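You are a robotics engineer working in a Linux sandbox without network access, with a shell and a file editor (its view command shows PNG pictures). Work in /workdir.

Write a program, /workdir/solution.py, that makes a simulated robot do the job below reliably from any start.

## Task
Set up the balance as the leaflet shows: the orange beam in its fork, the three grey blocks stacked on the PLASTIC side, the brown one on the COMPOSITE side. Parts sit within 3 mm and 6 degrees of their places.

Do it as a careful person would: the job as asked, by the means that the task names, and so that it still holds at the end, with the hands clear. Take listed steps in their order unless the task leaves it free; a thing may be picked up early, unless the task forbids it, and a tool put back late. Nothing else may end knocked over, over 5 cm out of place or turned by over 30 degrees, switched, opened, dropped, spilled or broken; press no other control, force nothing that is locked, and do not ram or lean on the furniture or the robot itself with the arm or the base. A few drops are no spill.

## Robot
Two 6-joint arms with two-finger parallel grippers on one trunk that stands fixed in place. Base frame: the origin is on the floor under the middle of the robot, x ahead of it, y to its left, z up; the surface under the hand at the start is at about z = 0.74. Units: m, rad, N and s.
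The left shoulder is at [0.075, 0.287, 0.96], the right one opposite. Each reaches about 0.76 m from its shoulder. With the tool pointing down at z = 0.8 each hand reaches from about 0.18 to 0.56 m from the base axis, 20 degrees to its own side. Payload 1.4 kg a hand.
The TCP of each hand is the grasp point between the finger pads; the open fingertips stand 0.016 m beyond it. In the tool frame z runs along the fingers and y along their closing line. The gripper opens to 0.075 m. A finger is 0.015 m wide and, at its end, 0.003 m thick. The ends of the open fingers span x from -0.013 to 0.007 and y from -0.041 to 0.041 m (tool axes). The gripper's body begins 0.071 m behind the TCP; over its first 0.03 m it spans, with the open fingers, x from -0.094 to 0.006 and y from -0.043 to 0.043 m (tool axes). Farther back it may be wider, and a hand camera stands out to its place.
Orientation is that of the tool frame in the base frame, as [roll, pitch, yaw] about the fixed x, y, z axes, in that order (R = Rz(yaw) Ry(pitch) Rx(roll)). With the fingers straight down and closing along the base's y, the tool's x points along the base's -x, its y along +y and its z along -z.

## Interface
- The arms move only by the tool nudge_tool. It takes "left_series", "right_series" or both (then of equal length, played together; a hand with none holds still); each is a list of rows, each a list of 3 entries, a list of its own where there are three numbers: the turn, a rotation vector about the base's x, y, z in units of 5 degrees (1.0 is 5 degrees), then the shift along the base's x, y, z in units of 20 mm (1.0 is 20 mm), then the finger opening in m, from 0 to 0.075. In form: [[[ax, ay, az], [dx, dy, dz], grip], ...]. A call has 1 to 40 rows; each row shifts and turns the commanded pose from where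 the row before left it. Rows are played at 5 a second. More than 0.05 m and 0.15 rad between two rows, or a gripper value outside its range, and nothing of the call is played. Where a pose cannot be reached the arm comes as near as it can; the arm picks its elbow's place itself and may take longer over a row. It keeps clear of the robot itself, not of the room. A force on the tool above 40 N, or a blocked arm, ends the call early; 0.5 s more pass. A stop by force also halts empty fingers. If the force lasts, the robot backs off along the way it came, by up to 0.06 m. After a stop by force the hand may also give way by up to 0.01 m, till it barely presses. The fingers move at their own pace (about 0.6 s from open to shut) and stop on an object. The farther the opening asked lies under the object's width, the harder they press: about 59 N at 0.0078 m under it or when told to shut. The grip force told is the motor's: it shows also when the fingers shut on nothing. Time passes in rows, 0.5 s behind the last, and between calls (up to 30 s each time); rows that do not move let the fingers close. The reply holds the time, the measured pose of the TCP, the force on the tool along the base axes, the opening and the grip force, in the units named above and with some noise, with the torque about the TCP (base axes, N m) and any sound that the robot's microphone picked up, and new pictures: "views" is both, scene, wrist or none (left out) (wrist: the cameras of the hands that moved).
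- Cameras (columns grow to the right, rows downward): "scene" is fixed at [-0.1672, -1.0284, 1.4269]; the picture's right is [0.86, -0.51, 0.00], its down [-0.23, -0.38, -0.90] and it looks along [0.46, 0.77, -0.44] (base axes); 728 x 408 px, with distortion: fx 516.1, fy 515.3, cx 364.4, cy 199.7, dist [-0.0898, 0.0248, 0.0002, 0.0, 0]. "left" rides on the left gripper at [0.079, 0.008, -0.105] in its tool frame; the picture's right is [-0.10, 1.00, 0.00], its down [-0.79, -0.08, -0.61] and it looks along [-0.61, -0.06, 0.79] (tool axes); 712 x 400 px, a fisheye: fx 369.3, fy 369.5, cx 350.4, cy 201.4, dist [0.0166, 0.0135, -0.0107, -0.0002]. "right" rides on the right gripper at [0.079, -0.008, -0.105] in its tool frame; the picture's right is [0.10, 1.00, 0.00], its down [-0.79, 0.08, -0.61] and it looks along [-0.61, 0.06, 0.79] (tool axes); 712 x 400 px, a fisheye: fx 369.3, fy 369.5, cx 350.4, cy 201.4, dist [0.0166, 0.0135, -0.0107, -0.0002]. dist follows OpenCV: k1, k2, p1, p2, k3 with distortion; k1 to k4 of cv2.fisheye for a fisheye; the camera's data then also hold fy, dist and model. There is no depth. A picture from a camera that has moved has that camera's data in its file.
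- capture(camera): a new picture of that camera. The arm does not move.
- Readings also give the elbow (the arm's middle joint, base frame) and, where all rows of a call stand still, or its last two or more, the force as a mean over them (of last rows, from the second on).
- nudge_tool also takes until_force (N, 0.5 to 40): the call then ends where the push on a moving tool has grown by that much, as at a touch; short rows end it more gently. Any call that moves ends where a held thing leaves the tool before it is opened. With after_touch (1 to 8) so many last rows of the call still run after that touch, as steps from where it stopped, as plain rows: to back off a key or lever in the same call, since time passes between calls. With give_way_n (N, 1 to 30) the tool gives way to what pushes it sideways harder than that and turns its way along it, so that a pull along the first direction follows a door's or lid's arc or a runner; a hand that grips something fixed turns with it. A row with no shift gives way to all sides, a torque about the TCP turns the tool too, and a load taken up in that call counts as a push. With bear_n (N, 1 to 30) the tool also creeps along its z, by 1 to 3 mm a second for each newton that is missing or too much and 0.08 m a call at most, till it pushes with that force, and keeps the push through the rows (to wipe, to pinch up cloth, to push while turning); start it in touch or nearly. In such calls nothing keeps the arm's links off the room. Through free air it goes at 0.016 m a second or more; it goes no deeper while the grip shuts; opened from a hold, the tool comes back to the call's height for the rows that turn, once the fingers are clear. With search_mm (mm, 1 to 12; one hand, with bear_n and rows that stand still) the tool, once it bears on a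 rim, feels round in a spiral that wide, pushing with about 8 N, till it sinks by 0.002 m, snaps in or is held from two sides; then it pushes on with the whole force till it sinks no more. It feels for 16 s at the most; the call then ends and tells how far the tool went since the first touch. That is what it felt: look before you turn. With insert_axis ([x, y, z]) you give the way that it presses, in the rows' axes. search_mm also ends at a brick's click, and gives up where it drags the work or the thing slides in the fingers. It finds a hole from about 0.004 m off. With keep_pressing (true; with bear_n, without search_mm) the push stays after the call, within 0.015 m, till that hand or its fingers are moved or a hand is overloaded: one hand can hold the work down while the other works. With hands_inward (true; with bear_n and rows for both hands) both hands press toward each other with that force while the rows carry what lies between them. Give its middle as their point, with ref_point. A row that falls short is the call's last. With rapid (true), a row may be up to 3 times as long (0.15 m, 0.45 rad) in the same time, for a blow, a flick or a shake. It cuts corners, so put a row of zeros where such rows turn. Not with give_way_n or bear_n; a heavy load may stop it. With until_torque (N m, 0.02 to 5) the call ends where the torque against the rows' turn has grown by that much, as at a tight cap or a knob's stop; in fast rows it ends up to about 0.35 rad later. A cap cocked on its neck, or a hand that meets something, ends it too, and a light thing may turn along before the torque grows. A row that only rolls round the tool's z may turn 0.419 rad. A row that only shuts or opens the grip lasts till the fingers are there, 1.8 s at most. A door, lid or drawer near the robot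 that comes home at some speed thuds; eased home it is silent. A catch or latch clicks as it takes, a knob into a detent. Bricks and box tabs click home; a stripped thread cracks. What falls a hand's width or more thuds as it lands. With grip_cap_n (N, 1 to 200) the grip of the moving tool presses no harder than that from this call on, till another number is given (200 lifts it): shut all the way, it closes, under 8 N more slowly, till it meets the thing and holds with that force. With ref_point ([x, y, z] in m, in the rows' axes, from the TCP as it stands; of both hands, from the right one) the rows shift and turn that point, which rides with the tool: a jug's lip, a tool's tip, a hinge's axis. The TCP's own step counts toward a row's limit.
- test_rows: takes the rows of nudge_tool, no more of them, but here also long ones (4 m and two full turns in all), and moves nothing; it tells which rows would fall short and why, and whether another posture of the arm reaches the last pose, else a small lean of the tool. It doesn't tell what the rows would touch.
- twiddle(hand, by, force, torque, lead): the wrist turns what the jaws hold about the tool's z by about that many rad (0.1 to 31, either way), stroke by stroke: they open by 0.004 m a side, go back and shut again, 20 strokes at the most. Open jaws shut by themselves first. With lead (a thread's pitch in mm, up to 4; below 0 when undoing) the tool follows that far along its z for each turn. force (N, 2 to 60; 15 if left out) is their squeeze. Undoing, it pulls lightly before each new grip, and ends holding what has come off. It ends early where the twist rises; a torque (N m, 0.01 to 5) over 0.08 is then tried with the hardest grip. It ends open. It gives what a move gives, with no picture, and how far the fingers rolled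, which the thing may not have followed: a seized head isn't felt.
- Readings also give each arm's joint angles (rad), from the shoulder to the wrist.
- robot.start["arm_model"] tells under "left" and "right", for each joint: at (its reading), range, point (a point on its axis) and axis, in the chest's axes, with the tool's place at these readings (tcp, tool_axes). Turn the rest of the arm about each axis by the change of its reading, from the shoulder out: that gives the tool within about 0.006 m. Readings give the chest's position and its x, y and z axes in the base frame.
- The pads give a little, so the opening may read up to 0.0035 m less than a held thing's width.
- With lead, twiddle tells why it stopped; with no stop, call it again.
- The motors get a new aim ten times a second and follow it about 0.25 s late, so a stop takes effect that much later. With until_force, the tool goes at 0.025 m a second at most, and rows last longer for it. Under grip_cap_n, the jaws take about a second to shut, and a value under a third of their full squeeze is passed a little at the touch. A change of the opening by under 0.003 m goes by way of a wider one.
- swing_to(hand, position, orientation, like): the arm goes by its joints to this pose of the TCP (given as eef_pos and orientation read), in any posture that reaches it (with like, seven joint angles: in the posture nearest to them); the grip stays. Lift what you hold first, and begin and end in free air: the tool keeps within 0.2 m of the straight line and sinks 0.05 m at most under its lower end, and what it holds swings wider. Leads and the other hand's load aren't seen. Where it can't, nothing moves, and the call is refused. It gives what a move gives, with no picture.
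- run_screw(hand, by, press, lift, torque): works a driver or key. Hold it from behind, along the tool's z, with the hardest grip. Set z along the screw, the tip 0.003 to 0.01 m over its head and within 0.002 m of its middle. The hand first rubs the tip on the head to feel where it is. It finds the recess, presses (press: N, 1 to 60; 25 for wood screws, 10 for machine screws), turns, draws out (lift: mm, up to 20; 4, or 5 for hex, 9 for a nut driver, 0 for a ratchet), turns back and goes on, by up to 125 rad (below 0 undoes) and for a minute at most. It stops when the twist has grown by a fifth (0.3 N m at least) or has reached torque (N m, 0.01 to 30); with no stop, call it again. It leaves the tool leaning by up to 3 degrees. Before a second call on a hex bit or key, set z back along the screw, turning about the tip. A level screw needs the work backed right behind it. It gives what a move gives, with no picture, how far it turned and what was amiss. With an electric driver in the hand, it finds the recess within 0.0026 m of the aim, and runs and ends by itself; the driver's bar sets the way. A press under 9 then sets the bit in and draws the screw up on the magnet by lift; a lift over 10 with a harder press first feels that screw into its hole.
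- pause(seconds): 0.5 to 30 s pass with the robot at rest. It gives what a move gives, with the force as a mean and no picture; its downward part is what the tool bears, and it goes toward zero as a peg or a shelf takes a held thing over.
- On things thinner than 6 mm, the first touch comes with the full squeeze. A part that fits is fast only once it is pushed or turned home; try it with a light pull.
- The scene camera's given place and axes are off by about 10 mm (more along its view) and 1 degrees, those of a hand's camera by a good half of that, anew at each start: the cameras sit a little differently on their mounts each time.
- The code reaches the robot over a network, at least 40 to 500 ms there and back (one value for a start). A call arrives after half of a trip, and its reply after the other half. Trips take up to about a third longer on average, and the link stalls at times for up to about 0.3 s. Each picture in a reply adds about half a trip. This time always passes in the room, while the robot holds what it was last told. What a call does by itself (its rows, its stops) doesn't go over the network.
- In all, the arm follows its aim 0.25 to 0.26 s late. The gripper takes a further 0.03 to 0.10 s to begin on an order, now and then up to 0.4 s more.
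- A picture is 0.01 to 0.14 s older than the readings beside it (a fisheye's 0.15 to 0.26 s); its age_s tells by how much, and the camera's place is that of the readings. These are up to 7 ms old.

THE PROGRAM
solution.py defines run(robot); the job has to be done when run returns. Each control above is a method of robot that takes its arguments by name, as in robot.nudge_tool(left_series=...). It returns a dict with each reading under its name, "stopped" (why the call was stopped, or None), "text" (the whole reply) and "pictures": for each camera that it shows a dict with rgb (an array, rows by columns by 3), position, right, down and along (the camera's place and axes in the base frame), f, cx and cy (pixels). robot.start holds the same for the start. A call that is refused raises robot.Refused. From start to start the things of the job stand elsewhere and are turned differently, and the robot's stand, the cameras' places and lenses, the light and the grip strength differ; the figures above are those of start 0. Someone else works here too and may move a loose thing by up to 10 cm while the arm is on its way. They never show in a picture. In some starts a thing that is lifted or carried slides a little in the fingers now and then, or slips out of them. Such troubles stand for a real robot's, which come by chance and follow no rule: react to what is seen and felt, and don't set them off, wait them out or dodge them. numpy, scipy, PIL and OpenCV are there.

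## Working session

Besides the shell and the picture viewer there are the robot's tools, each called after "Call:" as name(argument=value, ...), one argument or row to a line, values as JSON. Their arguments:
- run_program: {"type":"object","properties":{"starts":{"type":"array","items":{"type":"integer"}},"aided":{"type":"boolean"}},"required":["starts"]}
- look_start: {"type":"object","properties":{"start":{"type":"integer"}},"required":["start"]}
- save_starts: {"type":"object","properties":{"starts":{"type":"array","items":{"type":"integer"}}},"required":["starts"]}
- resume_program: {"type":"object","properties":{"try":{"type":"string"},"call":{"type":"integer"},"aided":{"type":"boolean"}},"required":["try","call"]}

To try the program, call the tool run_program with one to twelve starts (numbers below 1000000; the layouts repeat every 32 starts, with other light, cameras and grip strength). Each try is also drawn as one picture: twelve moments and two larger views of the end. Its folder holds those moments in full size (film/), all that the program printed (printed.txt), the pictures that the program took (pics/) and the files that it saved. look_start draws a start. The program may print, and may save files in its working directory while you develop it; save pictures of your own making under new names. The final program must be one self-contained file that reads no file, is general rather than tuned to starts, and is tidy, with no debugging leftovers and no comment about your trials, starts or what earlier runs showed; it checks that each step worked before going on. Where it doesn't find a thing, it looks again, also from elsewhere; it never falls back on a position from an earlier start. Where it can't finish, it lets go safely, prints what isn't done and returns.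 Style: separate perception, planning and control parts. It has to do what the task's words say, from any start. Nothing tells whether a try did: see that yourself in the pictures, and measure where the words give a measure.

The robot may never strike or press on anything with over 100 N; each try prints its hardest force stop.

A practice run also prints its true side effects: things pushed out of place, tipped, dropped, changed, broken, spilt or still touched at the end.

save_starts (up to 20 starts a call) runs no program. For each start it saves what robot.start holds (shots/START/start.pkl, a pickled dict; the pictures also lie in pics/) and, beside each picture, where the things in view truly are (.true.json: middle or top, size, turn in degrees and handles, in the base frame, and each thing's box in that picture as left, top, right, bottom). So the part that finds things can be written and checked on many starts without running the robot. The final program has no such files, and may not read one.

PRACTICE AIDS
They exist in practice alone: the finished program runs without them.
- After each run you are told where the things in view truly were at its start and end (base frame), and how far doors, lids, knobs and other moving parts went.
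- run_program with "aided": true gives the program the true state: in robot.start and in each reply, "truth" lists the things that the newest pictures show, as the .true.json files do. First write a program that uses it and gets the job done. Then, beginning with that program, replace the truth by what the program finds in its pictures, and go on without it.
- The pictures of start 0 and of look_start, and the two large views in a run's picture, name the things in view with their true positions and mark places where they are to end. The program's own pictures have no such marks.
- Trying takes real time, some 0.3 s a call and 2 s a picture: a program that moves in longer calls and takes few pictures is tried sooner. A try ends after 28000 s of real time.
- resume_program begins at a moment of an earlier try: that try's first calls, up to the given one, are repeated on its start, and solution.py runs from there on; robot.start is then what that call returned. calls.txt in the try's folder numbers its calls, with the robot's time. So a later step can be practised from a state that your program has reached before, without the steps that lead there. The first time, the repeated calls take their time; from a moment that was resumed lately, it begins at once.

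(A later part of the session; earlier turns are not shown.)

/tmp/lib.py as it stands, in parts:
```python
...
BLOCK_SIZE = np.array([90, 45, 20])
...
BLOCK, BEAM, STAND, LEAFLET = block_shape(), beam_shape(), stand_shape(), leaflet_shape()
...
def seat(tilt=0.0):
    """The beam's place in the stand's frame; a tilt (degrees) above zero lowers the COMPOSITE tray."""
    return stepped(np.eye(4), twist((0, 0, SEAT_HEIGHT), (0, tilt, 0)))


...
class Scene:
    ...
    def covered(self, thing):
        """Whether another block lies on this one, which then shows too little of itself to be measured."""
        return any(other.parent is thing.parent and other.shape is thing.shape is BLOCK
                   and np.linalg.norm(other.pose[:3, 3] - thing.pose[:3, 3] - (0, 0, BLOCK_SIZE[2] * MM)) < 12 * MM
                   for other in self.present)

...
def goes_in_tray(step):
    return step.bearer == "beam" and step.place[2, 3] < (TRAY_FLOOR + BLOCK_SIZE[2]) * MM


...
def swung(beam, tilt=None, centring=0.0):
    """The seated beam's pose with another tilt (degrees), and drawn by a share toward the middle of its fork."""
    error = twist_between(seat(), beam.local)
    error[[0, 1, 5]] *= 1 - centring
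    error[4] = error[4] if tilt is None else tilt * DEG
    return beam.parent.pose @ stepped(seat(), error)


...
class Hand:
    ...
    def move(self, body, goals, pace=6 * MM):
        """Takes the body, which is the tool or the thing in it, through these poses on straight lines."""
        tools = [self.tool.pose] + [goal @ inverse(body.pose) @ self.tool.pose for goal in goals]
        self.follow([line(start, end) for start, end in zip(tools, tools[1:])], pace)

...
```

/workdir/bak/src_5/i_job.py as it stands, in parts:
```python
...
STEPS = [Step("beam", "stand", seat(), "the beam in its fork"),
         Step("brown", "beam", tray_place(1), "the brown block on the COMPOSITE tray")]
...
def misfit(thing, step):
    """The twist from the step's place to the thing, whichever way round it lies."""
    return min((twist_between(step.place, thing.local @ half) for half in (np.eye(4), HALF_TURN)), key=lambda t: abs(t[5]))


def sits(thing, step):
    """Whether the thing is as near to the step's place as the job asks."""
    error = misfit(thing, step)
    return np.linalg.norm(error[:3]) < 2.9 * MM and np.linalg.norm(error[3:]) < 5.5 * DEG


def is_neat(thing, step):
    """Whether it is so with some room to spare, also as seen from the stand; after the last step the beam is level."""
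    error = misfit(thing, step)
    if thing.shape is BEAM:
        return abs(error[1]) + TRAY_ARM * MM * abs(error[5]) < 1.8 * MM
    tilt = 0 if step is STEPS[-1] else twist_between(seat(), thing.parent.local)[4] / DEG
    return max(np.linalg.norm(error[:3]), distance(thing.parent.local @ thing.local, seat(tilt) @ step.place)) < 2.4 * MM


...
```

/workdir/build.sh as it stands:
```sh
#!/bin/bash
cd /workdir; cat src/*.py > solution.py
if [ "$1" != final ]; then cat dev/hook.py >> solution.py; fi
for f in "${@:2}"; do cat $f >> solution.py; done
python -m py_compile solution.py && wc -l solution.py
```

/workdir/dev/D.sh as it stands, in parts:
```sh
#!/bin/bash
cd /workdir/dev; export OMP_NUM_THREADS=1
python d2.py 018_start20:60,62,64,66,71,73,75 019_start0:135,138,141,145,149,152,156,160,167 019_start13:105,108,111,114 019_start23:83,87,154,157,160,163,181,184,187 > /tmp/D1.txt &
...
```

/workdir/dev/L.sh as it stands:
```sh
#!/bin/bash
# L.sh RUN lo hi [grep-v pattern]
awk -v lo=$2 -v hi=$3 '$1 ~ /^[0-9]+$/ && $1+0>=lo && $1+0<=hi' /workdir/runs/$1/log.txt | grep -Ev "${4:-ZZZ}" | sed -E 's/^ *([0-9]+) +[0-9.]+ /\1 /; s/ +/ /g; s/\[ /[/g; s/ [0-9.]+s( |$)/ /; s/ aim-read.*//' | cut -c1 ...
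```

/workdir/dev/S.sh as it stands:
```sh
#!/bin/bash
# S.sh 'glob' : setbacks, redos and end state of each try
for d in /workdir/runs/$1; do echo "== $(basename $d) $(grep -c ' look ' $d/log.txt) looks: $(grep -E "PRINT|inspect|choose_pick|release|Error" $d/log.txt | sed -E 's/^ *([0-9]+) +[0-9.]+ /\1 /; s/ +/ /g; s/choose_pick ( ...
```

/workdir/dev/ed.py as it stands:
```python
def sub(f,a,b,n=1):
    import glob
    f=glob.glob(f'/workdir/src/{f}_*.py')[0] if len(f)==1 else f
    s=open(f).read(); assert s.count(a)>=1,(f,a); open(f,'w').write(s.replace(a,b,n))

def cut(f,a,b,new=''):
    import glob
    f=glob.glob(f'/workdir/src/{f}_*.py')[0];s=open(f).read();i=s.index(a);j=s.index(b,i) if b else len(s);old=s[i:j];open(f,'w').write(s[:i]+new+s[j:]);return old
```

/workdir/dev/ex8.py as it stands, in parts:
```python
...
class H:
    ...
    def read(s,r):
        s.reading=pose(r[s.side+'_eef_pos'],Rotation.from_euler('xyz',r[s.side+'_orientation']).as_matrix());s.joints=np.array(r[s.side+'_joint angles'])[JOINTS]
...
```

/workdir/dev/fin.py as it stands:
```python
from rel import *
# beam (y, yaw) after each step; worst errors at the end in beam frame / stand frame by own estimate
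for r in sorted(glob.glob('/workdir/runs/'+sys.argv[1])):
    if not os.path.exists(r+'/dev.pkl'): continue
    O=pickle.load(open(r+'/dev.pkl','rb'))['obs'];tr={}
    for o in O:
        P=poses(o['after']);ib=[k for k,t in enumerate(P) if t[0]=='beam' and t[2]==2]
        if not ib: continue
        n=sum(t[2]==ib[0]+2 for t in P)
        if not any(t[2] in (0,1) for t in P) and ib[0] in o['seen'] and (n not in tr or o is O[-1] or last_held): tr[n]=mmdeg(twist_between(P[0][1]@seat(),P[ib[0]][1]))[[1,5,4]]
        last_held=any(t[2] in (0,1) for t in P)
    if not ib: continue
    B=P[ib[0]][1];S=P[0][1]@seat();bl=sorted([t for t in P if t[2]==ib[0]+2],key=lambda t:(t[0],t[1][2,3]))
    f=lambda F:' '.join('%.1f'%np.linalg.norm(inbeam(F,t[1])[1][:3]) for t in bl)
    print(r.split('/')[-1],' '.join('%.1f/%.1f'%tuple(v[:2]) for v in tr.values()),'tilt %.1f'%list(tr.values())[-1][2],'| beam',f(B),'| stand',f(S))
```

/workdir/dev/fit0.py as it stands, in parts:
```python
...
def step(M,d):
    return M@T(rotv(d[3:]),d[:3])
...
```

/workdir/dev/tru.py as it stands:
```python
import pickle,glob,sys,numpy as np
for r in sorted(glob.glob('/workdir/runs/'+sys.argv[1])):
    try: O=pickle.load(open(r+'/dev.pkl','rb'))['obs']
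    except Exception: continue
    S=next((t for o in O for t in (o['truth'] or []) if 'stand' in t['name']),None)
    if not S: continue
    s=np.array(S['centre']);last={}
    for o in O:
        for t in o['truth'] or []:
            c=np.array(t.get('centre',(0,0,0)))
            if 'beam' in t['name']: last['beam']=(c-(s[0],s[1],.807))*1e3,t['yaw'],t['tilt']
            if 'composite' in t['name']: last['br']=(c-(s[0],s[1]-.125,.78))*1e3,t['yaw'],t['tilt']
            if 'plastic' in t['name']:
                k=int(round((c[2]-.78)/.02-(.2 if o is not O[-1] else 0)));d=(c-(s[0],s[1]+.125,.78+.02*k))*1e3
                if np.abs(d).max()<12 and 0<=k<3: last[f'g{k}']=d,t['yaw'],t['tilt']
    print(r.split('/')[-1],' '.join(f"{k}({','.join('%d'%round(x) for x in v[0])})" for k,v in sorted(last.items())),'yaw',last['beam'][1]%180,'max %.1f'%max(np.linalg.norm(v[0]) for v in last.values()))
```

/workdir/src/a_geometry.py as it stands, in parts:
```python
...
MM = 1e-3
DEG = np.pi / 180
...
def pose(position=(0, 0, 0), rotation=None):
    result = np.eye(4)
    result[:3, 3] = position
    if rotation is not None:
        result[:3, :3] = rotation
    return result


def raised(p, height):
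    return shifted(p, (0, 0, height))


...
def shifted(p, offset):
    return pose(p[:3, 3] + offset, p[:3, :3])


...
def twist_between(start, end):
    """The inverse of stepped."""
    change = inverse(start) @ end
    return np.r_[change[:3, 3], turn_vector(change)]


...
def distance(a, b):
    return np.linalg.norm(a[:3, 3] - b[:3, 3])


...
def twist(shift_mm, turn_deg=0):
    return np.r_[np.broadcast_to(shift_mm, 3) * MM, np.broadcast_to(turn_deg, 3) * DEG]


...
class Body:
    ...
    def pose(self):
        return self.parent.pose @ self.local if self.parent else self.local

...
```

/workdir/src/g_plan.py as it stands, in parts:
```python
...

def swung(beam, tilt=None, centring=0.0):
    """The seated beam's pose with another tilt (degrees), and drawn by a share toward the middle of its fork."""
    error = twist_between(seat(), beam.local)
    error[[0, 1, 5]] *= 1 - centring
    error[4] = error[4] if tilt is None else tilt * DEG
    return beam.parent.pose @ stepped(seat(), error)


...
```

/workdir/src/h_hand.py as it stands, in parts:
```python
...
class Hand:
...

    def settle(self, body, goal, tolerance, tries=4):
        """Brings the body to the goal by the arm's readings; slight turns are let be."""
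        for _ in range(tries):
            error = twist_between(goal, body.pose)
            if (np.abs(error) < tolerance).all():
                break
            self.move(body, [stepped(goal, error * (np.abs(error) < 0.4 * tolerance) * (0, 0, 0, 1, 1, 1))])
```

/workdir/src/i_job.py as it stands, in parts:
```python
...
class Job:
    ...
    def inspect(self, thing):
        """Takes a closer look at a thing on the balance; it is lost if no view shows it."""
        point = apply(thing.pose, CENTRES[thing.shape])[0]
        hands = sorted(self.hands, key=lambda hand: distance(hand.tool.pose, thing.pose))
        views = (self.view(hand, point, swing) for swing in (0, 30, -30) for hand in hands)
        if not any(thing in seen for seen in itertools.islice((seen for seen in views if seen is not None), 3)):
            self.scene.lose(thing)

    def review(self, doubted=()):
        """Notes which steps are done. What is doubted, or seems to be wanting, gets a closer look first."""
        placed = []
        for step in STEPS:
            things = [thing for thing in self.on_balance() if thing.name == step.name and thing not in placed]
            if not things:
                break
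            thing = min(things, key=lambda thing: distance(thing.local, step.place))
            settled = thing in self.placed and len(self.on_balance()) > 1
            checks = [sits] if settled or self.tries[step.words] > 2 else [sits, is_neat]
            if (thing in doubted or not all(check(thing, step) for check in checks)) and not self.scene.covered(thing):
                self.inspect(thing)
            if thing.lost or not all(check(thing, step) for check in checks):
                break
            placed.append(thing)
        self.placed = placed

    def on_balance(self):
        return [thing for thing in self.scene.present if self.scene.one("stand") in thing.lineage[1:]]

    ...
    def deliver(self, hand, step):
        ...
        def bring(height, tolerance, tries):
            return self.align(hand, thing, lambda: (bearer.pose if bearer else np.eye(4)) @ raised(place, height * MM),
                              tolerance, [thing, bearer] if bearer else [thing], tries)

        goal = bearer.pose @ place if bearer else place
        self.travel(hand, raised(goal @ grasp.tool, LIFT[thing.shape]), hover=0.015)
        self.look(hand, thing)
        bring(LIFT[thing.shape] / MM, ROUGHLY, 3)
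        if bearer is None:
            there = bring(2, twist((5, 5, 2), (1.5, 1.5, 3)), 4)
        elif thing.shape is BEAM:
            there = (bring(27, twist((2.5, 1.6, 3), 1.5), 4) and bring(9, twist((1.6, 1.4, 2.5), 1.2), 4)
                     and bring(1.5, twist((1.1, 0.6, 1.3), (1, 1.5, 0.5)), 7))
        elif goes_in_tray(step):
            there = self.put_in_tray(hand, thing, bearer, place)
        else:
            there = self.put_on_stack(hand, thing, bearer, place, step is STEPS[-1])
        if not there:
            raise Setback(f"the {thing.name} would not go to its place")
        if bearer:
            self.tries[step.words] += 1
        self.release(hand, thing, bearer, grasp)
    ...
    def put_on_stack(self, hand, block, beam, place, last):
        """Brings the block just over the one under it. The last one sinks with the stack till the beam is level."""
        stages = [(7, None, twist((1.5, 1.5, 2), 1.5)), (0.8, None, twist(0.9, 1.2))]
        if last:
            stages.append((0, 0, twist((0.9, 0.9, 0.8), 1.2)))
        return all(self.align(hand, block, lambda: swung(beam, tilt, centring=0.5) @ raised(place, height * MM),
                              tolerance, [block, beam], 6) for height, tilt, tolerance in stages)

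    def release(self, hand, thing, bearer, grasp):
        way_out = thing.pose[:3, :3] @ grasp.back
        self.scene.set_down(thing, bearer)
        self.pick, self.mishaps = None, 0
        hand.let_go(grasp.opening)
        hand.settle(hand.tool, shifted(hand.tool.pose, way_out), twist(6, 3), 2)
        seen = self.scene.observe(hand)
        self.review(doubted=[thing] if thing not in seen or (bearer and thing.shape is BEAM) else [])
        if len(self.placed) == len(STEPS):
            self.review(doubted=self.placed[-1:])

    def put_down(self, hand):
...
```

```bash
cd /workdir; export OMP_NUM_THREADS=1; cat dev/ed.py; python - <<'E'
import sys; sys.path.insert(0,'/workdir/dev')
from ed import *
cut('g','def is_neat(thing, step):','def swung(','''def is_neat(thing, step, earlier):
    """Whether it is so with room to spare, also as seen from the stand and from the last of the earlier things."""
    error = misfit(thing, step)
    if thing.shape is BEAM:
        return abs(error[1]) < 0.85 * MM and abs(error[5]) < 0.7 * DEG
    tilt = 0 if step is STEPS[-1] else twist_between(seat(), thing.parent.local)[4] / DEG  # it must end level
    offset = max(np.linalg.norm(error[:3]), distance(thing.parent.local @ thing.local, seat(tilt) @ step.place))
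    if goes_in_tray(step):
        return offset < 2.2 * MM
    return max(offset, distance(thing.local, raised(earlier[-1].local, BLOCK_SIZE[2] * MM))) < 2 * MM


''')
cut('i','            settled = thing in self.placed','            placed.append(thing)','''            lenient = (thing in self.placed and len(self.on_balance()) > 1) or self.tries[step.words] > 2

            def will_do():
                return not thing.lost and sits(thing, step) and (lenient or is_neat(thing, step, placed))

            if (thing in doubted or not will_do()) and not self.scene.covered(thing):
                self.inspect(thing)
            if not will_do():
                break
''')
sub('i','''            there = (bring(27, twist((2.5, 1.6, 3), 1.5), 4) and bring(9, twist((1.6, 1.4, 2.5), 1.2), 4)
                     and bring(1.5, twist((1.1, 0.6, 1.3), (1, 1.5, 0.5)), 7))
''','''            there = (bring(27, twist((2.5, 1.6, 4.5), 1.5), 4) and hand.lower(thing, raised(goal, 9 * MM))
                     and bring(9, twist((1.6, 1.4, 2.5), 1.2), 4)
                     and bring(1.5, twist((1.1, 0.6, 1.3), (1, 1.5, 0.5)), 7))
''')
sub('i','''        stages = [(7, None, twist((1.5, 1.5, 2), 1.5)), (0.8, None, twist(0.9, 1.2))]
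''','''        place = shifted(place, 0.4 * (self.placed[-1].local - place)[:3, 3] * (1, 1, 0))
        stages = [(7, None, twist((1.5, 1.5, 2), 1.5)), (0.8, None, twist(0.9, 1.2))]
''')
sub('i','''        self.review(doubted=[thing] if thing not in seen or (bearer and thing.shape is BEAM) else [])
        if len(self.placed) == len(STEPS):
            self.review(doubted=self.placed[-1:])
''','''        self.review(doubted=[thing] if bearer or thing not in seen else [])
''')
sub('h','''    def settle(self, body, goal, tolerance, tries=4):''','''    def lower(self, body, goal):
        """Takes the body down to the goal; says whether it has got about there, and not caught on something."""
        self.move(body, [goal])
        return body.pose[2, 3] - goal[2, 3] < 10 * MM

    def settle(self, body, goal, tolerance, tries=4):''')
E
grep -n "def shifted" -A6 src/a_geometry.py; grep -n "def raised" -A4 src/a_geometry.py; sed -n '/def review/,/self.placed = placed/p' src/i_job.py; ./build.sh dev; awk 'length>120' src/*; dev/L.sh 022_start87 128 150
```

```text
def sub(f,a,b,n=1):
    import glob
    f=glob.glob(f'/workdir/src/{f}_*.py')[0] if len(f)==1 else f
    s=open(f).read(); assert s.count(a)>=1,(f,a); open(f,'w').write(s.replace(a,b,n))

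def cut(f,a,b,new=''):
    import glob
    f=glob.glob(f'/workdir/src/{f}_*.py')[0];s=open(f).read();i=s.index(a);j=s.index(b,i) if b else len(s);old=s[i:j];open(f,'w').write(s[:i]+new+s[j:]);return old
55:def shifted(p, offset):
56-    return pose(p[:3, 3] + offset, p[:3, :3])
57-
58-
59-def stepped(p, step):
60-    """The pose shifted and turned along its own axes."""
61-    return p @ pose(step[:3], turn(step[3:]))
38:def raised(p, height):
39-    return shifted(p, (0, 0, height))
40-
41-
42-def flat_pose(x, y, z, yaw):
    def review(self, doubted=()):
        """Notes which steps are done. What is doubted, or seems to be wanting, gets a closer look first."""
        placed = []
        for step in STEPS:
            things = [thing for thing in self.on_balance() if thing.name == step.name and thing not in placed]
            if not things:
                break
            thing = min(things, key=lambda thing: distance(thing.local, step.place))
            lenient = (thing in self.placed and len(self.on_balance()) > 1) or self.tries[step.words] > 2

            def will_do():
                return not thing.lost and sits(thing, step) and (lenient or is_neat(thing, step, placed))

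            if (thing in doubted or not will_do()) and not self.scene.covered(thing):
                self.inspect(thing)
            if not will_do():
                break
            placed.append(thing)
        self.placed = placed
2020 solution.py
128 move [3.2 -7.5 3.8 0.6 0.1 1.3]
129 move [-0. -3. 0.4 -0.1 0.1 0.6]
130 move [0.3 -1. 2.2 0.3 -0.3 0.1]
131 look l [-0.4 0.4 -0. 0.1 0. 0. ] st:0.96/285 be:0.99/79 inhand [-1.8 0.8 0.6 0.9 1.3 0.8]
131 align True [0.7 -0.9 2.5 0.2 -0.1 0.6] 
132 move [-0.1 -0.9 -2.3 -0.7 0.5 0.3]
133 look l [-0. -0.2 0.4 0.1 -0. 0. ] st:0.97/240 be:0.99/80 inhand [-1.9 0.8 0.7 0.9 1.4 0.8]
133 align True [-0.3 -0.5 -2.5 -0.5 0.3 0.1] 
134 move [1.3 2. 14.5 1.5 -0.5 0. ]
135 move [1. 1.4 13.4 1.9 -0.4 -0. ]
136 move [1. 1.5 12.6 1.9 -0.6 0. ]
137 look l [-0. 2.6 0.2 -0.4 0. 0.1] st:0.96/227 be:1.00/77 inhand [-1.8 0.8 0.7 0.9 1.5 0.7]
138 move [1.2 1.9 14.4 2. 0.1 0. ]
139 move [1.4 2.2 13.8 1.8 0.2 0. ]
140 move [1.2 2. 12.8 1.6 -0. -0. ]
141 look l [0.1 2.2 0.1 -0.2 0.1 0. ] st:0.97/226 be:0.99/78 inhand [-1.8 0.7 0.7 0.9 1.5 0.4]
142 move [1.2 2.1 14.4 1.4 0. 0.1]
143 move [1.1 2. 13.4 1.2 0.1 0.4]
144 move [1.5 2.4 12.8 1.3 0.2 0. ]
145 look l [0.4 2. -0.1 -0.2 0.1 0. ] st:0.97/226 be:1.00/81 inhand [-1.9 0.6 0.7 1. 1.4 0.1]
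146 move [1.4 1.3 -4. 0.7 -1.6 -0.3]
147 move [1.3 -0.1 -7.3 -0.8 -1.2 -0.8]
148 move [1. 0.3 -8.3 -0.4 -1.3 -0.6]
149 look l [0.6 -1.4 1.2 0.2 -0.3 0.1] st:0.97/196 be:1.00/63 inhand [-1.8 0.7 0.7 1.3 1.4 0. ]
149 align False [0.2 1.5 -9.6 -0.2 -1.2 -0.9] 
149 PRINT Setback: the beam would not go to its place.
149 recover
```

```bash
cd /workdir; export OMP_NUM_THREADS=1; python - <<'E'
import sys; sys.path.insert(0,'/workdir/dev')
from ed import *
sub('i','''            there = (bring(27, twist((2.5, 1.6, 4.5), 1.5), 4) and hand.lower(thing, raised(goal, 9 * MM))
                     and bring(9, twist((1.6, 1.4, 2.5), 1.2), 4)
''','''            there = (bring(27, twist((2.5, 1.6, 4.5), 1.5), 4)
                     and hand.lower(thing, bearer.pose @ raised(place, 9 * MM))
                     and bring(9, twist((1.6, 1.4, 2.5), 1.2), 4)
''')
E
./build.sh dev; awk 'length>120' src/*; cp -r src bak/src_13; python -c "import ast;ast.parse(open('solution.py').read())"
```

```text
2021 solution.py
```

Call:
run_program(
  starts=[129,134,151,140,141,142,143,144,145,146,155,159],
  aided=true,
)

```text
start 129: the program ran to its end; ended at 558 s after 257 calls; force stops 0; side effects: none; picture: runs/025_start129/film.png
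truly, at the start (base frame, m): orange beam middle [0.681, 0.388, 0.781], turned -50.0 degrees; plastic block middle [0.493, -0.167, 0.75], turned 158.0 degrees; plastic block middle [0.557, -0.442, 0.75], turned -75.0 degrees; plastic block middle [0.489, -0.059, 0.75], turned 70.0 degrees; composite block middle [0.497, -0.286, 0.75], turned -127.0 degrees; balance stand middle [0.627, 0.04, 0.796], turned -90.0 degrees; balance leaflet middle [0.736, -0.348, 0.873], turned -89.0 degrees
truly, at the end (base frame, m): orange beam middle [0.627, 0.04, 0.807], turned -90.0 degrees; plastic block middle [0.626, 0.165, 0.801], turned 90.0 degrees; plastic block middle [0.626, 0.165, 0.821], turned -90.0 degrees; plastic block middle [0.627, 0.165, 0.781], turned 90.0 degrees; composite block middle [0.626, -0.085, 0.779], turned -90.0 degrees; vice jaw middle [0.232, -0.73, 0.95], slid to -0.0 (shut 0.0, open 0.08)
truly, parts that move: vice jaw slides from 0 (shut) to 80 (open) mm: -0 at the start, -0 to -0 on the way, -0 at the end; vice screw bar turns from 0 (shut) to 200 (open) degrees: -0 at the start, -0 to -0 on the way, -0 at the end
calls 257 time 557.9 placed 5

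start 134: the program ran to its end; ended at 476 s after 241 calls; force stops 0; side effects: none; picture: runs/025_start134/film.png
truly, at the start (base frame, m): orange beam middle [0.605, 0.388, 0.781], turned 143.0 degrees; plastic block middle [0.497, -0.133, 0.75], turned 23.0 degrees; plastic block middle [0.539, -0.429, 0.75], turned 28.0 degrees; plastic block middle [0.478, 0.134, 0.75], turned 169.0 degrees; composite block middle [0.483, -0.011, 0.75], turned 157.0 degrees; balance stand middle [0.627, 0.04, 0.796], turned -90.0 degrees
truly, at the end (base frame, m): orange beam middle [0.628, 0.04, 0.807], turned 89.0 degrees; plastic block middle [0.628, 0.165, 0.799], turned 90.0 degrees; plastic block middle [0.628, 0.165, 0.819], turned 90.0 degrees; plastic block middle [0.628, 0.164, 0.779], turned -90.0 degrees; composite block middle [0.626, -0.086, 0.781], turned 90.0 degrees; vice jaw middle [0.232, -0.73, 0.95], slid to -0.0 (shut 0.0, open 0.08); vice screw bar middle [0.158, -0.73, 0.926], turned to -0.0 degrees (shut 0.0, open 200.0)
truly, parts that move: vice jaw slides from 0 (shut) to 80 (open) mm: -0 at the start, -0 to -0 on the way, -0 at the end; vice screw bar turns from 0 (shut) to 200 (open) degrees: -0 at the start, -0 to -0 on the way, -0 at the end
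calls 241 time 476.0 placed 5

start 151: the program ran to its end; ended at 557 s after 234 calls; force stops 0; side effects: none; picture: runs/025_start151/film.png
truly, at the start (base frame, m): orange beam middle [0.683, 0.532, 0.781], turned -68.0 degrees; plastic block middle [0.493, 0.032, 0.75], turned -119.0 degrees; plastic block middle [0.485, -0.341, 0.75], turned 29.0 degrees; plastic block middle [0.49, 0.209, 0.75], turned 144.0 degrees; composite block middle [0.554, -0.219, 0.75], turned 113.0 degrees
truly, at the end (base frame, m): orange beam middle [0.627, 0.14, 0.807], turned -90.0 degrees; plastic block middle [0.626, 0.265, 0.8], turned -90.0 degrees; plastic block middle [0.627, 0.265, 0.82], turned 90.0 degrees; plastic block middle [0.627, 0.265, 0.78], turned 90.0 degrees; composite block middle [0.626, 0.015, 0.78], turned 90.0 degrees; vice jaw middle [0.232, -0.63, 0.95], slid to -0.0 (shut 0.0, open 0.08); vice screw bar middle [0.158, -0.63, 0.926], turned to -0.0 degrees (shut 0.0, open 200.0)
truly, parts that move: vice jaw slides from 0 (shut) to 80 (open) mm: -0 at the start, -0 to -0 on the way, -0 at the end; vice screw bar turns from 0 (shut) to 200 (open) degrees: -0 at the start, -0 to -0 on the way, -0 at the end
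calls 234 time 557.1 placed 5

start 140: the program ran to its end; ended at 469 s after 219 calls; force stops 0; side effects: none; picture: runs/025_start140/film.png
truly, at the start (base frame, m): orange beam middle [0.587, 0.474, 0.781], turned -124.0 degrees; plastic block middle [0.417, -0.063, 0.75], turned 61.0 degrees; plastic block middle [0.46, -0.289, 0.75], turned -163.0 degrees; plastic block middle [0.476, 0.171, 0.75], turned 10.0 degrees; composite block middle [0.536, -0.144, 0.75], turned 151.0 degrees
truly, at the end (base frame, m): orange beam middle [0.577, 0.14, 0.807], turned -90.0 degrees; plastic block middle [0.576, 0.265, 0.8], turned 90.0 degrees; plastic block middle [0.578, 0.266, 0.82], turned -90.0 degrees; plastic block middle [0.577, 0.265, 0.78], turned 90.0 degrees; composite block middle [0.577, 0.015, 0.78], turned 90.0 degrees; vice jaw middle [0.182, -0.63, 0.95], slid to -0.0 (shut 0.0, open 0.08); vice screw bar middle [0.108, -0.63, 0.926], turned to -0.0 degrees (shut 0.0, open 200.0); balance stand middle [0.577, 0.14, 0.796], turned -90.0 degrees
truly, parts that move: vice jaw slides from 0 (shut) to 80 (open) mm: -0 at the start, -0 to -0 on the way, -0 at the end; vice screw bar turns from 0 (shut) to 200 (open) degrees: -0 at the start, -0 to -0 on the way, -0 at the end
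Setback: the beam is no longer where it was.
Setback: the right arm was stopped (stopped in row 9 (right hand): the held thing left the tool; the commanded pose is now the measured one).
calls 219 time 468.9 placed 5

start 141: the program ran to its end; ended at 449 s after 211 calls; force stops 0; side effects: none; picture: runs/025_start141/film.png
truly, at the start (base frame, m): orange beam middle [0.462, 0.349, 0.781], turned 170.0 degrees; plastic block middle [0.34, -0.147, 0.75], turned -142.0 degrees; plastic block middle [0.34, -0.409, 0.75], turned -65.0 degrees; plastic block middle [0.31, 0.151, 0.75], turned -165.0 degrees; composite block middle [0.34, -0.279, 0.75], turned 110.0 degrees; balance stand middle [0.477, 0.04, 0.796], turned -90.0 degrees; balance leaflet middle [0.571, -0.348, 0.873], turned -89.0 degrees
truly, at the end (base frame, m): orange beam middle [0.477, 0.04, 0.807], turned 90.0 degrees; plastic block middle [0.477, 0.165, 0.8], turned -90.0 degrees; plastic block middle [0.477, 0.165, 0.82], turned 90.0 degrees; plastic block middle [0.477, 0.165, 0.78], turned -90.0 degrees; composite block middle [0.477, -0.084, 0.78], turned 90.0 degrees; balance leaflet middle [0.571, -0.348, 0.873], turned -89.0 degrees; vice jaw middle [0.082, -0.73, 0.95], slid to -0.0 (shut 0.0, open 0.08)
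truly, parts that move: vice jaw slides from 0 (shut) to 80 (open) mm: -0 at the start, -0 to -0 on the way, -0 at the end; vice screw bar turns from 0 (shut) to 200 (open) degrees: -0 at the start, -0 to -0 on the way, -0 at the end
Setback: the beam is no longer where it was.
calls 211 time 449.0 placed 5

start 142: the program ran to its end; ended at 660 s after 319 calls; force stops 0; side effects: none; picture: runs/025_start142/film.png
truly, at the start (base frame, m): orange beam middle [0.495, 0.259, 0.781], turned -170.0 degrees; plastic block middle [0.389, -0.257, 0.75], turned 139.0 degrees; plastic block middle [0.486, -0.358, 0.75], turned 176.0 degrees; plastic block middle [0.391, -0.078, 0.75], turned 40.0 degrees; composite block middle [0.373, -0.392, 0.75], turned 176.0 degrees; balance stand middle [0.527, -0.01, 0.796], turned -90.0 degrees; balance leaflet middle [0.646, -0.395, 0.873], turned -90.0 degrees
truly, at the end (base frame, m): orange beam middle [0.527, -0.01, 0.807], turned 90.0 degrees; plastic block middle [0.527, 0.115, 0.799], turned -90.0 degrees; plastic block middle [0.527, 0.116, 0.819], turned 90.0 degrees; plastic block middle [0.527, 0.115, 0.779], turned 89.0 degrees; composite block middle [0.528, -0.135, 0.78], turned -90.0 degrees; balance leaflet middle [0.646, -0.395, 0.873], turned -90.0 degrees
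truly, parts that move: vice jaw slides from 0 (shut) to 80 (open) mm: -0 at the start, -0 to -0 on the way, -0 at the end
Setback: the left arm was stopped (stopped in row 10 (left hand): the held thing left the tool; the commanded pose is now the measured one).
calls 319 time 660.4 placed 5

start 143: the program ran to its end; ended at 507 s after 203 calls; force stops 0; side effects: none; picture: runs/025_start143/film.png
truly, at the start (base frame, m): orange beam middle [0.551, 0.414, 0.781], turned -13.0 degrees; plastic block middle [0.399, 0.014, 0.75], turned 172.0 degrees; plastic block middle [0.444, -0.281, 0.75], turned -49.0 degrees; plastic block middle [0.392, 0.22, 0.75], turned 137.0 degrees; composite block middle [0.368, -0.174, 0.75], turned 93.0 degrees; vice jaw middle [0.132, -0.68, 0.95], slid to -0.0 (shut 0.0, open 0.08); balance stand middle [0.527, 0.09, 0.796], turned -90.0 degrees; balance leaflet middle [0.646, -0.295, 0.873], turned -90.0 degrees
truly, at the end (base frame, m): orange beam middle [0.528, 0.09, 0.807], turned -90.0 degrees; plastic block middle [0.527, 0.214, 0.801], turned -90.0 degrees; plastic block middle [0.527, 0.215, 0.821], turned -89.0 degrees; plastic block middle [0.527, 0.214, 0.781], turned 90.0 degrees; composite block middle [0.527, -0.035, 0.779], turned 90.0 degrees; vice jaw middle [0.132, -0.68, 0.95], slid to -0.0 (shut 0.0, open 0.08); balance leaflet middle [0.646, -0.295, 0.873], turned -90.0 degrees
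truly, parts that move: vice jaw slides from 0 (shut) to 80 (open) mm: -0 at the start, -0 to -0 on the way, -0 at the end; vice screw bar turns from 0 (shut) to 200 (open) degrees: -0 at the start, -0 to -0 on the way, -0 at the end
Setback: the grey is no longer where it was.
calls 203 time 506.8 placed 5

start 144: the program ran to its end; ended at 429 s after 202 calls; force stops 0; side effects: none; picture: runs/025_start144/film.png
truly, at the start (base frame, m): orange beam middle [0.6, 0.394, 0.781], turned 115.0 degrees; plastic block middle [0.4, -0.184, 0.75], turned -119.0 degrees; plastic block middle [0.379, -0.089, 0.75], turned 92.0 degrees; plastic block middle [0.395, 0.183, 0.75], turned -36.0 degrees; composite block middle [0.45, -0.396, 0.75], turned 101.0 degrees; balance stand middle [0.527, 0.04, 0.796], turned -90.0 degrees; balance leaflet middle [0.646, -0.345, 0.873], turned -90.0 degrees
truly, at the end (base frame, m): orange beam middle [0.527, 0.04, 0.807], turned 90.0 degrees; plastic block middle [0.526, 0.165, 0.8], turned -91.0 degrees; plastic block middle [0.527, 0.164, 0.82], turned 90.0 degrees; plastic block middle [0.527, 0.165, 0.78], turned -90.0 degrees; composite block middle [0.527, -0.086, 0.78], turned 90.0 degrees; balance leaflet middle [0.646, -0.345, 0.873], turned -90.0 degrees
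truly, parts that move: vice jaw slides from 0 (shut) to 80 (open) mm: -0 at the start, -0 to -0 on the way, -0 at the end; vice screw bar turns from 0 (shut) to 200 (open) degrees: -0 at the start, -0 to -0 on the way, -0 at the end
calls 202 time 429.2 placed 5

start 145: the program ran to its end; ended at 680 s after 321 calls; force stops 0; side effects: none; picture: runs/025_start145/film.png
truly, at the start (base frame, m): orange beam middle [0.669, 0.408, 0.781], turned 139.0 degrees; plastic block middle [0.581, -0.42, 0.75], turned 37.0 degrees; plastic block middle [0.467, -0.429, 0.75], turned -141.0 degrees; plastic block middle [0.482, 0.068, 0.75], turned 31.0 degrees; composite block middle [0.552, -0.271, 0.75], turned 71.0 degrees; balance stand middle [0.627, 0.09, 0.796], turned -90.0 degrees
truly, at the end (base frame, m): orange beam middle [0.627, 0.09, 0.807], turned 90.0 degrees; plastic block middle [0.627, 0.215, 0.799], turned 90.0 degrees; plastic block middle [0.627, 0.215, 0.819], turned 90.0 degrees; plastic block middle [0.627, 0.215, 0.78], turned -90.0 degrees; composite block middle [0.627, -0.035, 0.78], turned 90.0 degrees; vice jaw middle [0.232, -0.68, 0.95], slid to -0.0 (shut 0.0, open 0.08); vice screw bar middle [0.158, -0.68, 0.926], turned to -0.0 degrees (shut 0.0, open 200.0)
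truly, parts that move: vice jaw slides from 0 (shut) to 80 (open) mm: -0 at the start, -0 to -0 on the way, -0 at the end; vice screw bar turns from 0 (shut) to 200 (open) degrees: -0 at the start, -0 to -0 on the way, -0 at the end
Setback: the grey is no longer where it was.
Setback: the left arm was stopped (stopped in row 21 (left hand): the held thing left the tool; the commanded pose is now the measured one).
Setback: the left arm was stopped (stopped in row 8 (left hand): the held thing left the tool; the commanded pose is now the measured one).
calls 321 time 679.7 placed 5

start 146: the program ran to its end; ended at 564 s after 259 calls; force stops 0; side effects: none; picture: runs/025_start146/film.png
truly, at the start (base frame, m): orange beam middle [0.62, 0.44, 0.781], turned -132.0 degrees; plastic block middle [0.486, -0.039, 0.75], turned -65.0 degrees; plastic block middle [0.485, -0.351, 0.75], turned -179.0 degrees; plastic block middle [0.496, 0.1, 0.75], turned -114.0 degrees; composite block middle [0.514, -0.218, 0.75], turned -109.0 degrees; balance stand middle [0.627, 0.09, 0.796], turned -90.0 degrees
truly, at the end (base frame, m): orange beam middle [0.627, 0.09, 0.807], turned -90.0 degrees; plastic block middle [0.626, 0.215, 0.8], turned -91.0 degrees; plastic block middle [0.627, 0.215, 0.82], turned 90.0 degrees; plastic block middle [0.627, 0.214, 0.78], turned -90.0 degrees; composite block middle [0.625, -0.035, 0.78], turned -90.0 degrees; vice jaw middle [0.232, -0.68, 0.95], slid to -0.0 (shut 0.0, open 0.08); vice screw bar middle [0.158, -0.68, 0.926], turned to -0.0 degrees (shut 0.0, open 200.0)
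truly, parts that move: vice jaw slides from 0 (shut) to 80 (open) mm: -0 at the start, -0 to -0 on the way, -0 at the end; vice screw bar turns from 0 (shut) to 200 (open) degrees: -0 at the start, -0 to -0 on the way, -0 at the end
Setback: the beam is no longer where it was.
calls 259 time 563.9 placed 5

start 155: the program ran to its end; ended at 582 s after 285 calls; force stops 0; side effects: none; picture: runs/025_start155/film.png
truly, at the start (base frame, m): orange beam middle [0.482, 0.4, 0.781], turned 146.0 degrees; plastic block middle [0.473, -0.217, 0.75], turned -175.0 degrees; plastic block middle [0.42, -0.329, 0.75], turned -175.0 degrees; plastic block middle [0.411, 0.044, 0.75], turned 175.0 degrees; composite block middle [0.374, -0.129, 0.75], turned -121.0 degrees; balance stand middle [0.527, 0.04, 0.796], turned -90.0 degrees; balance leaflet middle [0.646, -0.345, 0.873], turned -90.0 degrees
truly, at the end (base frame, m): orange beam middle [0.527, 0.04, 0.807], turned 90.0 degrees; plastic block middle [0.527, 0.165, 0.8], turned -90.0 degrees; plastic block middle [0.527, 0.164, 0.82], turned -90.0 degrees; plastic block middle [0.527, 0.165, 0.78], turned -90.0 degrees; composite block middle [0.527, -0.085, 0.78], turned -90.0 degrees; vice jaw middle [0.132, -0.73, 0.95], slid to -0.0 (shut 0.0, open 0.08); balance leaflet middle [0.646, -0.345, 0.873], turned -90.0 degrees
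truly, parts that move: vice jaw slides from 0 (shut) to 80 (open) mm: -0 at the start, -0 to -0 on the way, -0 at the end; vice screw bar turns from 0 (shut) to 200 (open) degrees: -0 at the start, -0 to -0 on the way, -0 at the end
calls 285 time 581.5 placed 5

start 159: the program ran to its end; ended at 484 s after 219 calls; force stops 0; side effects: none; picture: runs/025_start159/film.png
truly, at the start (base frame, m): orange beam middle [0.619, 0.286, 0.781], turned 121.0 degrees; plastic block middle [0.437, -0.243, 0.75], turned -18.0 degrees; plastic block middle [0.515, -0.556, 0.75], turned 1.0 degrees; plastic block middle [0.435, -0.103, 0.75], turned 178.0 degrees; composite block middle [0.454, -0.366, 0.75], turned 21.0 degrees; balance stand middle [0.577, -0.06, 0.796], turned -90.0 degrees; balance leaflet middle [0.687, -0.447, 0.873], turned -91.0 degrees
truly, at the end (base frame, m): orange beam middle [0.577, -0.06, 0.807], turned 90.0 degrees; plastic block middle [0.578, 0.065, 0.799], turned -90.0 degrees; plastic block middle [0.578, 0.065, 0.819], turned 90.0 degrees; plastic block middle [0.577, 0.065, 0.779], turned -90.0 degrees; composite block middle [0.575, -0.185, 0.781], turned 90.0 degrees; balance leaflet middle [0.687, -0.447, 0.873], turned -91.0 degrees
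Setback: the grey is no longer where it was.
calls 219 time 484.3 placed 5
```

```bash
cd /workdir; export OMP_NUM_THREADS=1; dev/S.sh '025*'; cd dev; python fin.py '025*'; python tru.py '025*'; cat slips.py | head -30; python slips.py 2>&1 | tail -20
```

```text
== 025_start129 94 looks:  18l3be+ 43?be 46r0br+ 76?br 79l0gr+ 108?gr 111r0gr_ 131l0gr+ 155?gr 158r0gr_ 184l0gr+ 214?gr 217l0gr+ 253?gr
== 025_start134 89 looks:  18l3be+ 43?be 46r0br+ 84?br 87l0gr+ 113?gr 116l0gr+ 141?gr 144r0gr_ 165l0gr+ 198?gr 201l0gr+ 237?gr
== 025_start140 81 looks:  18l4be 21 ! beam is no longer where it was. 23l4be+ 49?be 52r0br 65 ! right SLIP 68r0br+ 94?br 97l0gr+ 128?gr 131l0gr+ 156?gr 159r0gr_ 187l0gr+ 215?gr
== 025_start141 79 looks:  18l0be 23 ! beam is no longer where it was. 28l0be+ 57?be 60r0br+ 93?br 96l0gr+ 124?gr 127l0gr+ 148?gr 151r2gr_ 171l0gr+ 207?gr
== 025_start142 114 looks:  18l11be+ 61?be 64r0br+ 89?br 92l0gr+ 119?gr 122r1gr+ 157?gr 160l0gr 172 ! left SLIP 178l12gr_ 203l0gr+ 226?gr 229r1gr+ 278?gr 281l0gr+ 315?gr
== 025_start143 76 looks:  18l1be+ 43?be 46r0br+ 71?br 74l0gr 80 ! grey is no longer where it was. 82?br 85l0gr+ 113?gr 116l0gr+ 140?gr 143r0gr_ 168l0gr+ 199?gr
== 025_start144 75 looks:  18l3be+ 46?be 49r0br+ 76?br 79l0gr+ 107?gr 110l0gr+ 132?gr 135l9gr_ 154?gr 157l0gr+ 198?gr
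== 025_start145 116 looks:  18l3be+ 43?be 46r0br+ 76?br 79l0gr 85 ! grey is no longer where it was. 90l0gr 105 ! left SLIP 111l0gr_ 132l0gr+ 159?gr 162r0gr_ 192l0gr 209 ! left SLIP 212?gr 215l0gr+ 248?gr 251r0gr_ 274l0gr+ 317?gr
== 025_start146 98 looks:  18l1be 23 ! beam is no longer where it was. 25l4be_ 44l3be+ 72?be 75r1br+ 102?br 105l0gr+ 134?gr 137l0gr+ 164?gr 167l0gr+ 193?gr 196r0gr_ 220l0gr+ 255?gr
== 025_start151 87 looks:  18l8be+ 50?be 53l3be+ 80?be 83r1br+ 114?br 117l0gr+ 150?gr 153l0gr+ 176?gr 179r0gr_ 200l0gr+ 230?gr
== 025_start155 103 looks:  18l1be+ 57?be 60r0br+ 88?br 91l0gr+ 120?gr 123l1gr+ 148?gr 151l0gr+ 177?gr 180r0gr_ 202l0gr+ 253?gr 256l0gr+ 281?gr
== 025_start159 79 looks:  18l3be+ 43?be 46r0br_ 66r0br+ 92?br 95l0gr 101 ! grey is no longer where it was. 103l0gr+ 128?gr 131r1gr+ 168?gr 171r1gr+ 215?gr
025_start129 -0.5/0.1 -0.3/0.2 -0.0/-0.2 -0.3/-0.3 -0.5/-0.1 tilt 0.4 | beam 1.6 1.3 2.1 1.3 | stand 2.0 1.8 2.5 1.9
025_start134 0.6/-0.1 0.3/-0.2 0.5/-0.5 0.4/-0.5 0.6/-0.7 tilt -0.7 | beam 1.0 2.0 2.1 1.3 | stand 2.4 1.8 1.4 1.9
025_start140 -0.2/-0.1 -0.7/0.1 -0.6/-0.0 -0.8/-0.0 -0.8/0.2 tilt 0.2 | beam 0.5 1.2 0.8 1.0 | stand 0.5 2.3 2.2 1.7
025_start141 -0.0/0.0 -0.3/0.4 -0.2/0.2 -0.3/0.2 0.2/0.1 tilt -0.2 | beam 1.6 0.7 1.5 1.7 | stand 1.4 1.2 1.5 1.4
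025_start142 0.2/-0.1 -0.1/0.1 -0.1/-0.1 -0.2/-0.1 0.1/-0.2 tilt -0.2 | beam 0.3 0.8 0.9 1.0 | stand 0.7 0.8 0.3 0.9
025_start143 0.5/0.0 0.2/0.3 0.2/0.2 0.1/0.1 0.2/0.2 tilt 0.5 | beam 1.4 1.0 1.1 0.3 | stand 0.9 1.4 1.9 1.4
025_start144 -0.0/-0.0 -0.4/-0.1 -0.2/-0.4 -0.3/-0.5 -0.1/-0.4 tilt -0.2 | beam 0.4 1.7 2.4 1.0 | stand 1.3 0.9 1.5 0.4
025_start145 -0.4/0.1 -0.3/0.2 -0.5/-0.2 -0.7/-0.2 -0.6/-0.2 tilt -0.1 | beam 0.6 1.9 1.9 0.7 | stand 1.5 1.8 1.9 0.7
025_start146 -0.5/-0.0 -0.7/0.2 -0.6/-0.3 -0.6/-0.3 -0.6/-0.3 tilt -0.1 | beam 1.2 2.3 1.7 0.3 | stand 2.5 2.1 1.6 0.3
025_start151 1.8/-1.4 -0.0/0.2 -0.3/-0.2 -0.3/-0.2 -0.3/-0.1 tilt 0.0 | beam 1.4 1.3 2.0 0.6 | stand 1.7 1.4 2.2 0.8
025_start155 0.1/-0.0 0.1/0.3 0.0/0.1 0.1/-0.0 0.3/0.1 tilt -0.1 | beam 1.2 1.0 1.2 0.7 | stand 0.8 0.9 1.2 0.7
025_start159 0.4/-0.1 -0.4/-0.0 -0.7/-0.4 -0.5/-0.4 -0.2/-0.2 tilt -0.1 | beam 0.9 2.1 1.2 0.4 | stand 1.2 1.6 1.0 0.5
025_start129 beam(0,0,0) br(-1,0,-1) g0(0,0,1) g1(-1,0,1) g2(-1,0,1) yaw 90.0 max 1.4
025_start134 beam(1,0,0) br(-1,-1,1) g0(1,-1,-1) g1(1,0,-1) g2(1,0,-1) yaw 89.0 max 1.7
025_start140 beam(0,0,0) br(0,0,0) g0(0,0,0) g1(-1,0,0) g2(1,1,0) yaw 90.0 max 1.4
025_start141 beam(0,0,0) br(0,1,0) g0(0,0,0) g1(0,0,0) g2(0,0,0) yaw 90.0 max 1.0
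025_start142 beam(0,0,0) br(1,0,0) g0(0,0,-1) g1(0,0,-1) g2(0,1,-1) yaw 90.0 max 1.4
025_start143 beam(1,0,0) br(0,0,-1) g0(0,-1,1) g1(0,-1,1) g2(0,0,1) yaw 90.0 max 1.4
025_start144 beam(0,0,0) br(0,-1,0) g0(0,0,0) g1(-1,0,0) g2(0,-1,0) yaw 90.0 max 1.0
025_start145 beam(0,0,0) br(0,0,0) g0(0,0,0) g1(0,0,-1) g2(0,0,-1) yaw 90.0 max 1.0
025_start146 beam(0,0,0) br(-2,0,0) g0(0,-1,0) g1(-1,0,0) g2(0,0,0) yaw 90.0 max 2.0
025_start151 beam(0,0,0) br(-1,0,0) g0(0,0,0) g1(-1,0,0) g2(0,0,0) yaw 90.0 max 1.0
025_start155 beam(0,0,0) br(0,0,0) g0(0,0,0) g1(0,0,0) g2(0,-1,0) yaw 90.0 max 1.0
025_start159 beam(0,0,0) br(-2,0,1) g0(0,0,-1) g1(1,0,-1) g2(1,0,-1) yaw 90.0 max 2.2
import pickle,glob,re,numpy as np
for f in sorted(glob.glob('/workdir/runs/*/dev.pkl')):
    log=open(f.replace('dev.pkl','log.txt')).read()
    if 'left the tool' not in log: continue
    inj='INJECTED' in log
    d=pickle.load(open(f,'rb'))
    for n,k,r in d['calls']:
        if not (r.get('stopped') and 'left the tool' in r['stopped']): continue
        side='left' if 'left_series' in k else 'right'
        prev=[o for o in d['obs'] if o['n']<n][-1]; hi=0 if side=='left' else 1
        th=[t for t in prev['after']['things'] if t[2]==hi]
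        if not th: print(f,n,'no load'); continue
        name,local=th[0][:2]; H=prev['after']['hands'][hi]
        st=[t for t in prev['after']['things'] if t[0]=='stand'][0][1][:3,3]
        tst=[t for o in d['obs'] for t in o['truth'] or [] if 'stand' in t['name']][0]['centre']
        p0=(H['tool']@local)[:3,3]-np.r_[st[:2],0.74]
        rd=[x for x in d['calls'] if x[0]<n][-1][2][side+'_eef_pos']
        mv=np.array(r[side+'_eef_pos'])-rd
        key={'grey':'plastic','brown':'composite','beam':'beam'}[name]
        known=[np.array(t['centre']) for o in d['obs'] if o['n']<n for t in o['truth'] or [] if key in t['name']]
        res=None
        for o in d['obs']:
            if o['n']>n and res is None:
                for t in o['truth'] or []:
                    if key in t['name'] and min(np.linalg.norm(np.array(t['centre'])-q) for q in known)>0.006: res=t
        print(f.split('/')[3],n,'INJ' if inj else '',name,re.search(r'row (\d+)',r['stopped']) and re.search(r'row (\d+)',r['stopped']).group(1),'of',len(k[side+'_series']),'from',np.round(p0*1e3),'at',np.round((p0+mv)*1e3),'->',res and np.round((np.array(res['centre'])-np.r_[tst[:2],0.74])*1e3),res and res['tilt'])
022_start76 135  grey 11 of 40 from [-154. -208.   32.] at [-152. -211.  146.] -> [ -90.   19. -730.] 0
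/workdir/runs/022_start78/dev.pkl 138 no load
022_start78 182  grey 10 of 40 from [-155. -238.   34.] at [-153. -238.  130.] -> [-145. -262.   10.] 0
/workdir/runs/022_start92/dev.pkl 56 no load
/workdir/runs/023_start68/dev.pkl 79 no load
/workdir/runs/023_start69/dev.pkl 100 no load
/workdir/runs/023_start72/dev.pkl 27 no load
023_start76 59  brown 10 of 29 from [ -36. -284.   30.] at [ -38. -258.   67.] -> [ -46. -294.   10.] 0
/workdir/runs/023_start76/dev.pkl 111 no load
023_start79 34  beam 11 of 40 from [ 29. 324. 107.] at [ 21. 319. 231.] -> [-16. 323.  41.] 0
023_start79 52  beam 13 of 20 from [-38.  12. 218.] at [-13.   4. 166.] -> [-18.   0.  66.] 12
024_start116 98  brown 8 of 27 from [ -68. -377.   31.] at [ -59. -369.   69.] -> [ -82. -127.   78.] 0
024_start116 207  grey 19 of 29 from [-126. -114.   35.] at [-104.    2.   90.] -> [-176.  -65.   10.] 180
024_start81 30  beam 14 of 36 from [ 42. 320. 108.] at [ 29. 288. 240.] -> [ 12. 279.  41.] 0
024_start81 151  grey 15 of 28 from [ -49. -512.   31.] at [ -58. -392.   50.] -> [ -52. -444.   10.] 0
024_start89 99  brown 17 of 18 from [-162.  -86.   31.] at [ -86. -135.   88.] -> [-137. -101.   10.] 0
025_start140 65  brown 9 of 30 from [ -30. -285.   31.] at [ -31. -269.   68.] -> [ -80. -128.   80.] 1
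025_start142 172  grey 10 of 10 from [  8. 127.  93.] at [-70. 125. 110.] -> [-83. 193.  22.] 90
025_start145 105  grey 21 of 24 from [-115.   21.   35.] at [-94.  83.  87.] -> [-119.   91.   10.] 0
/workdir/runs/025_start145/dev.pkl 209 no load
```

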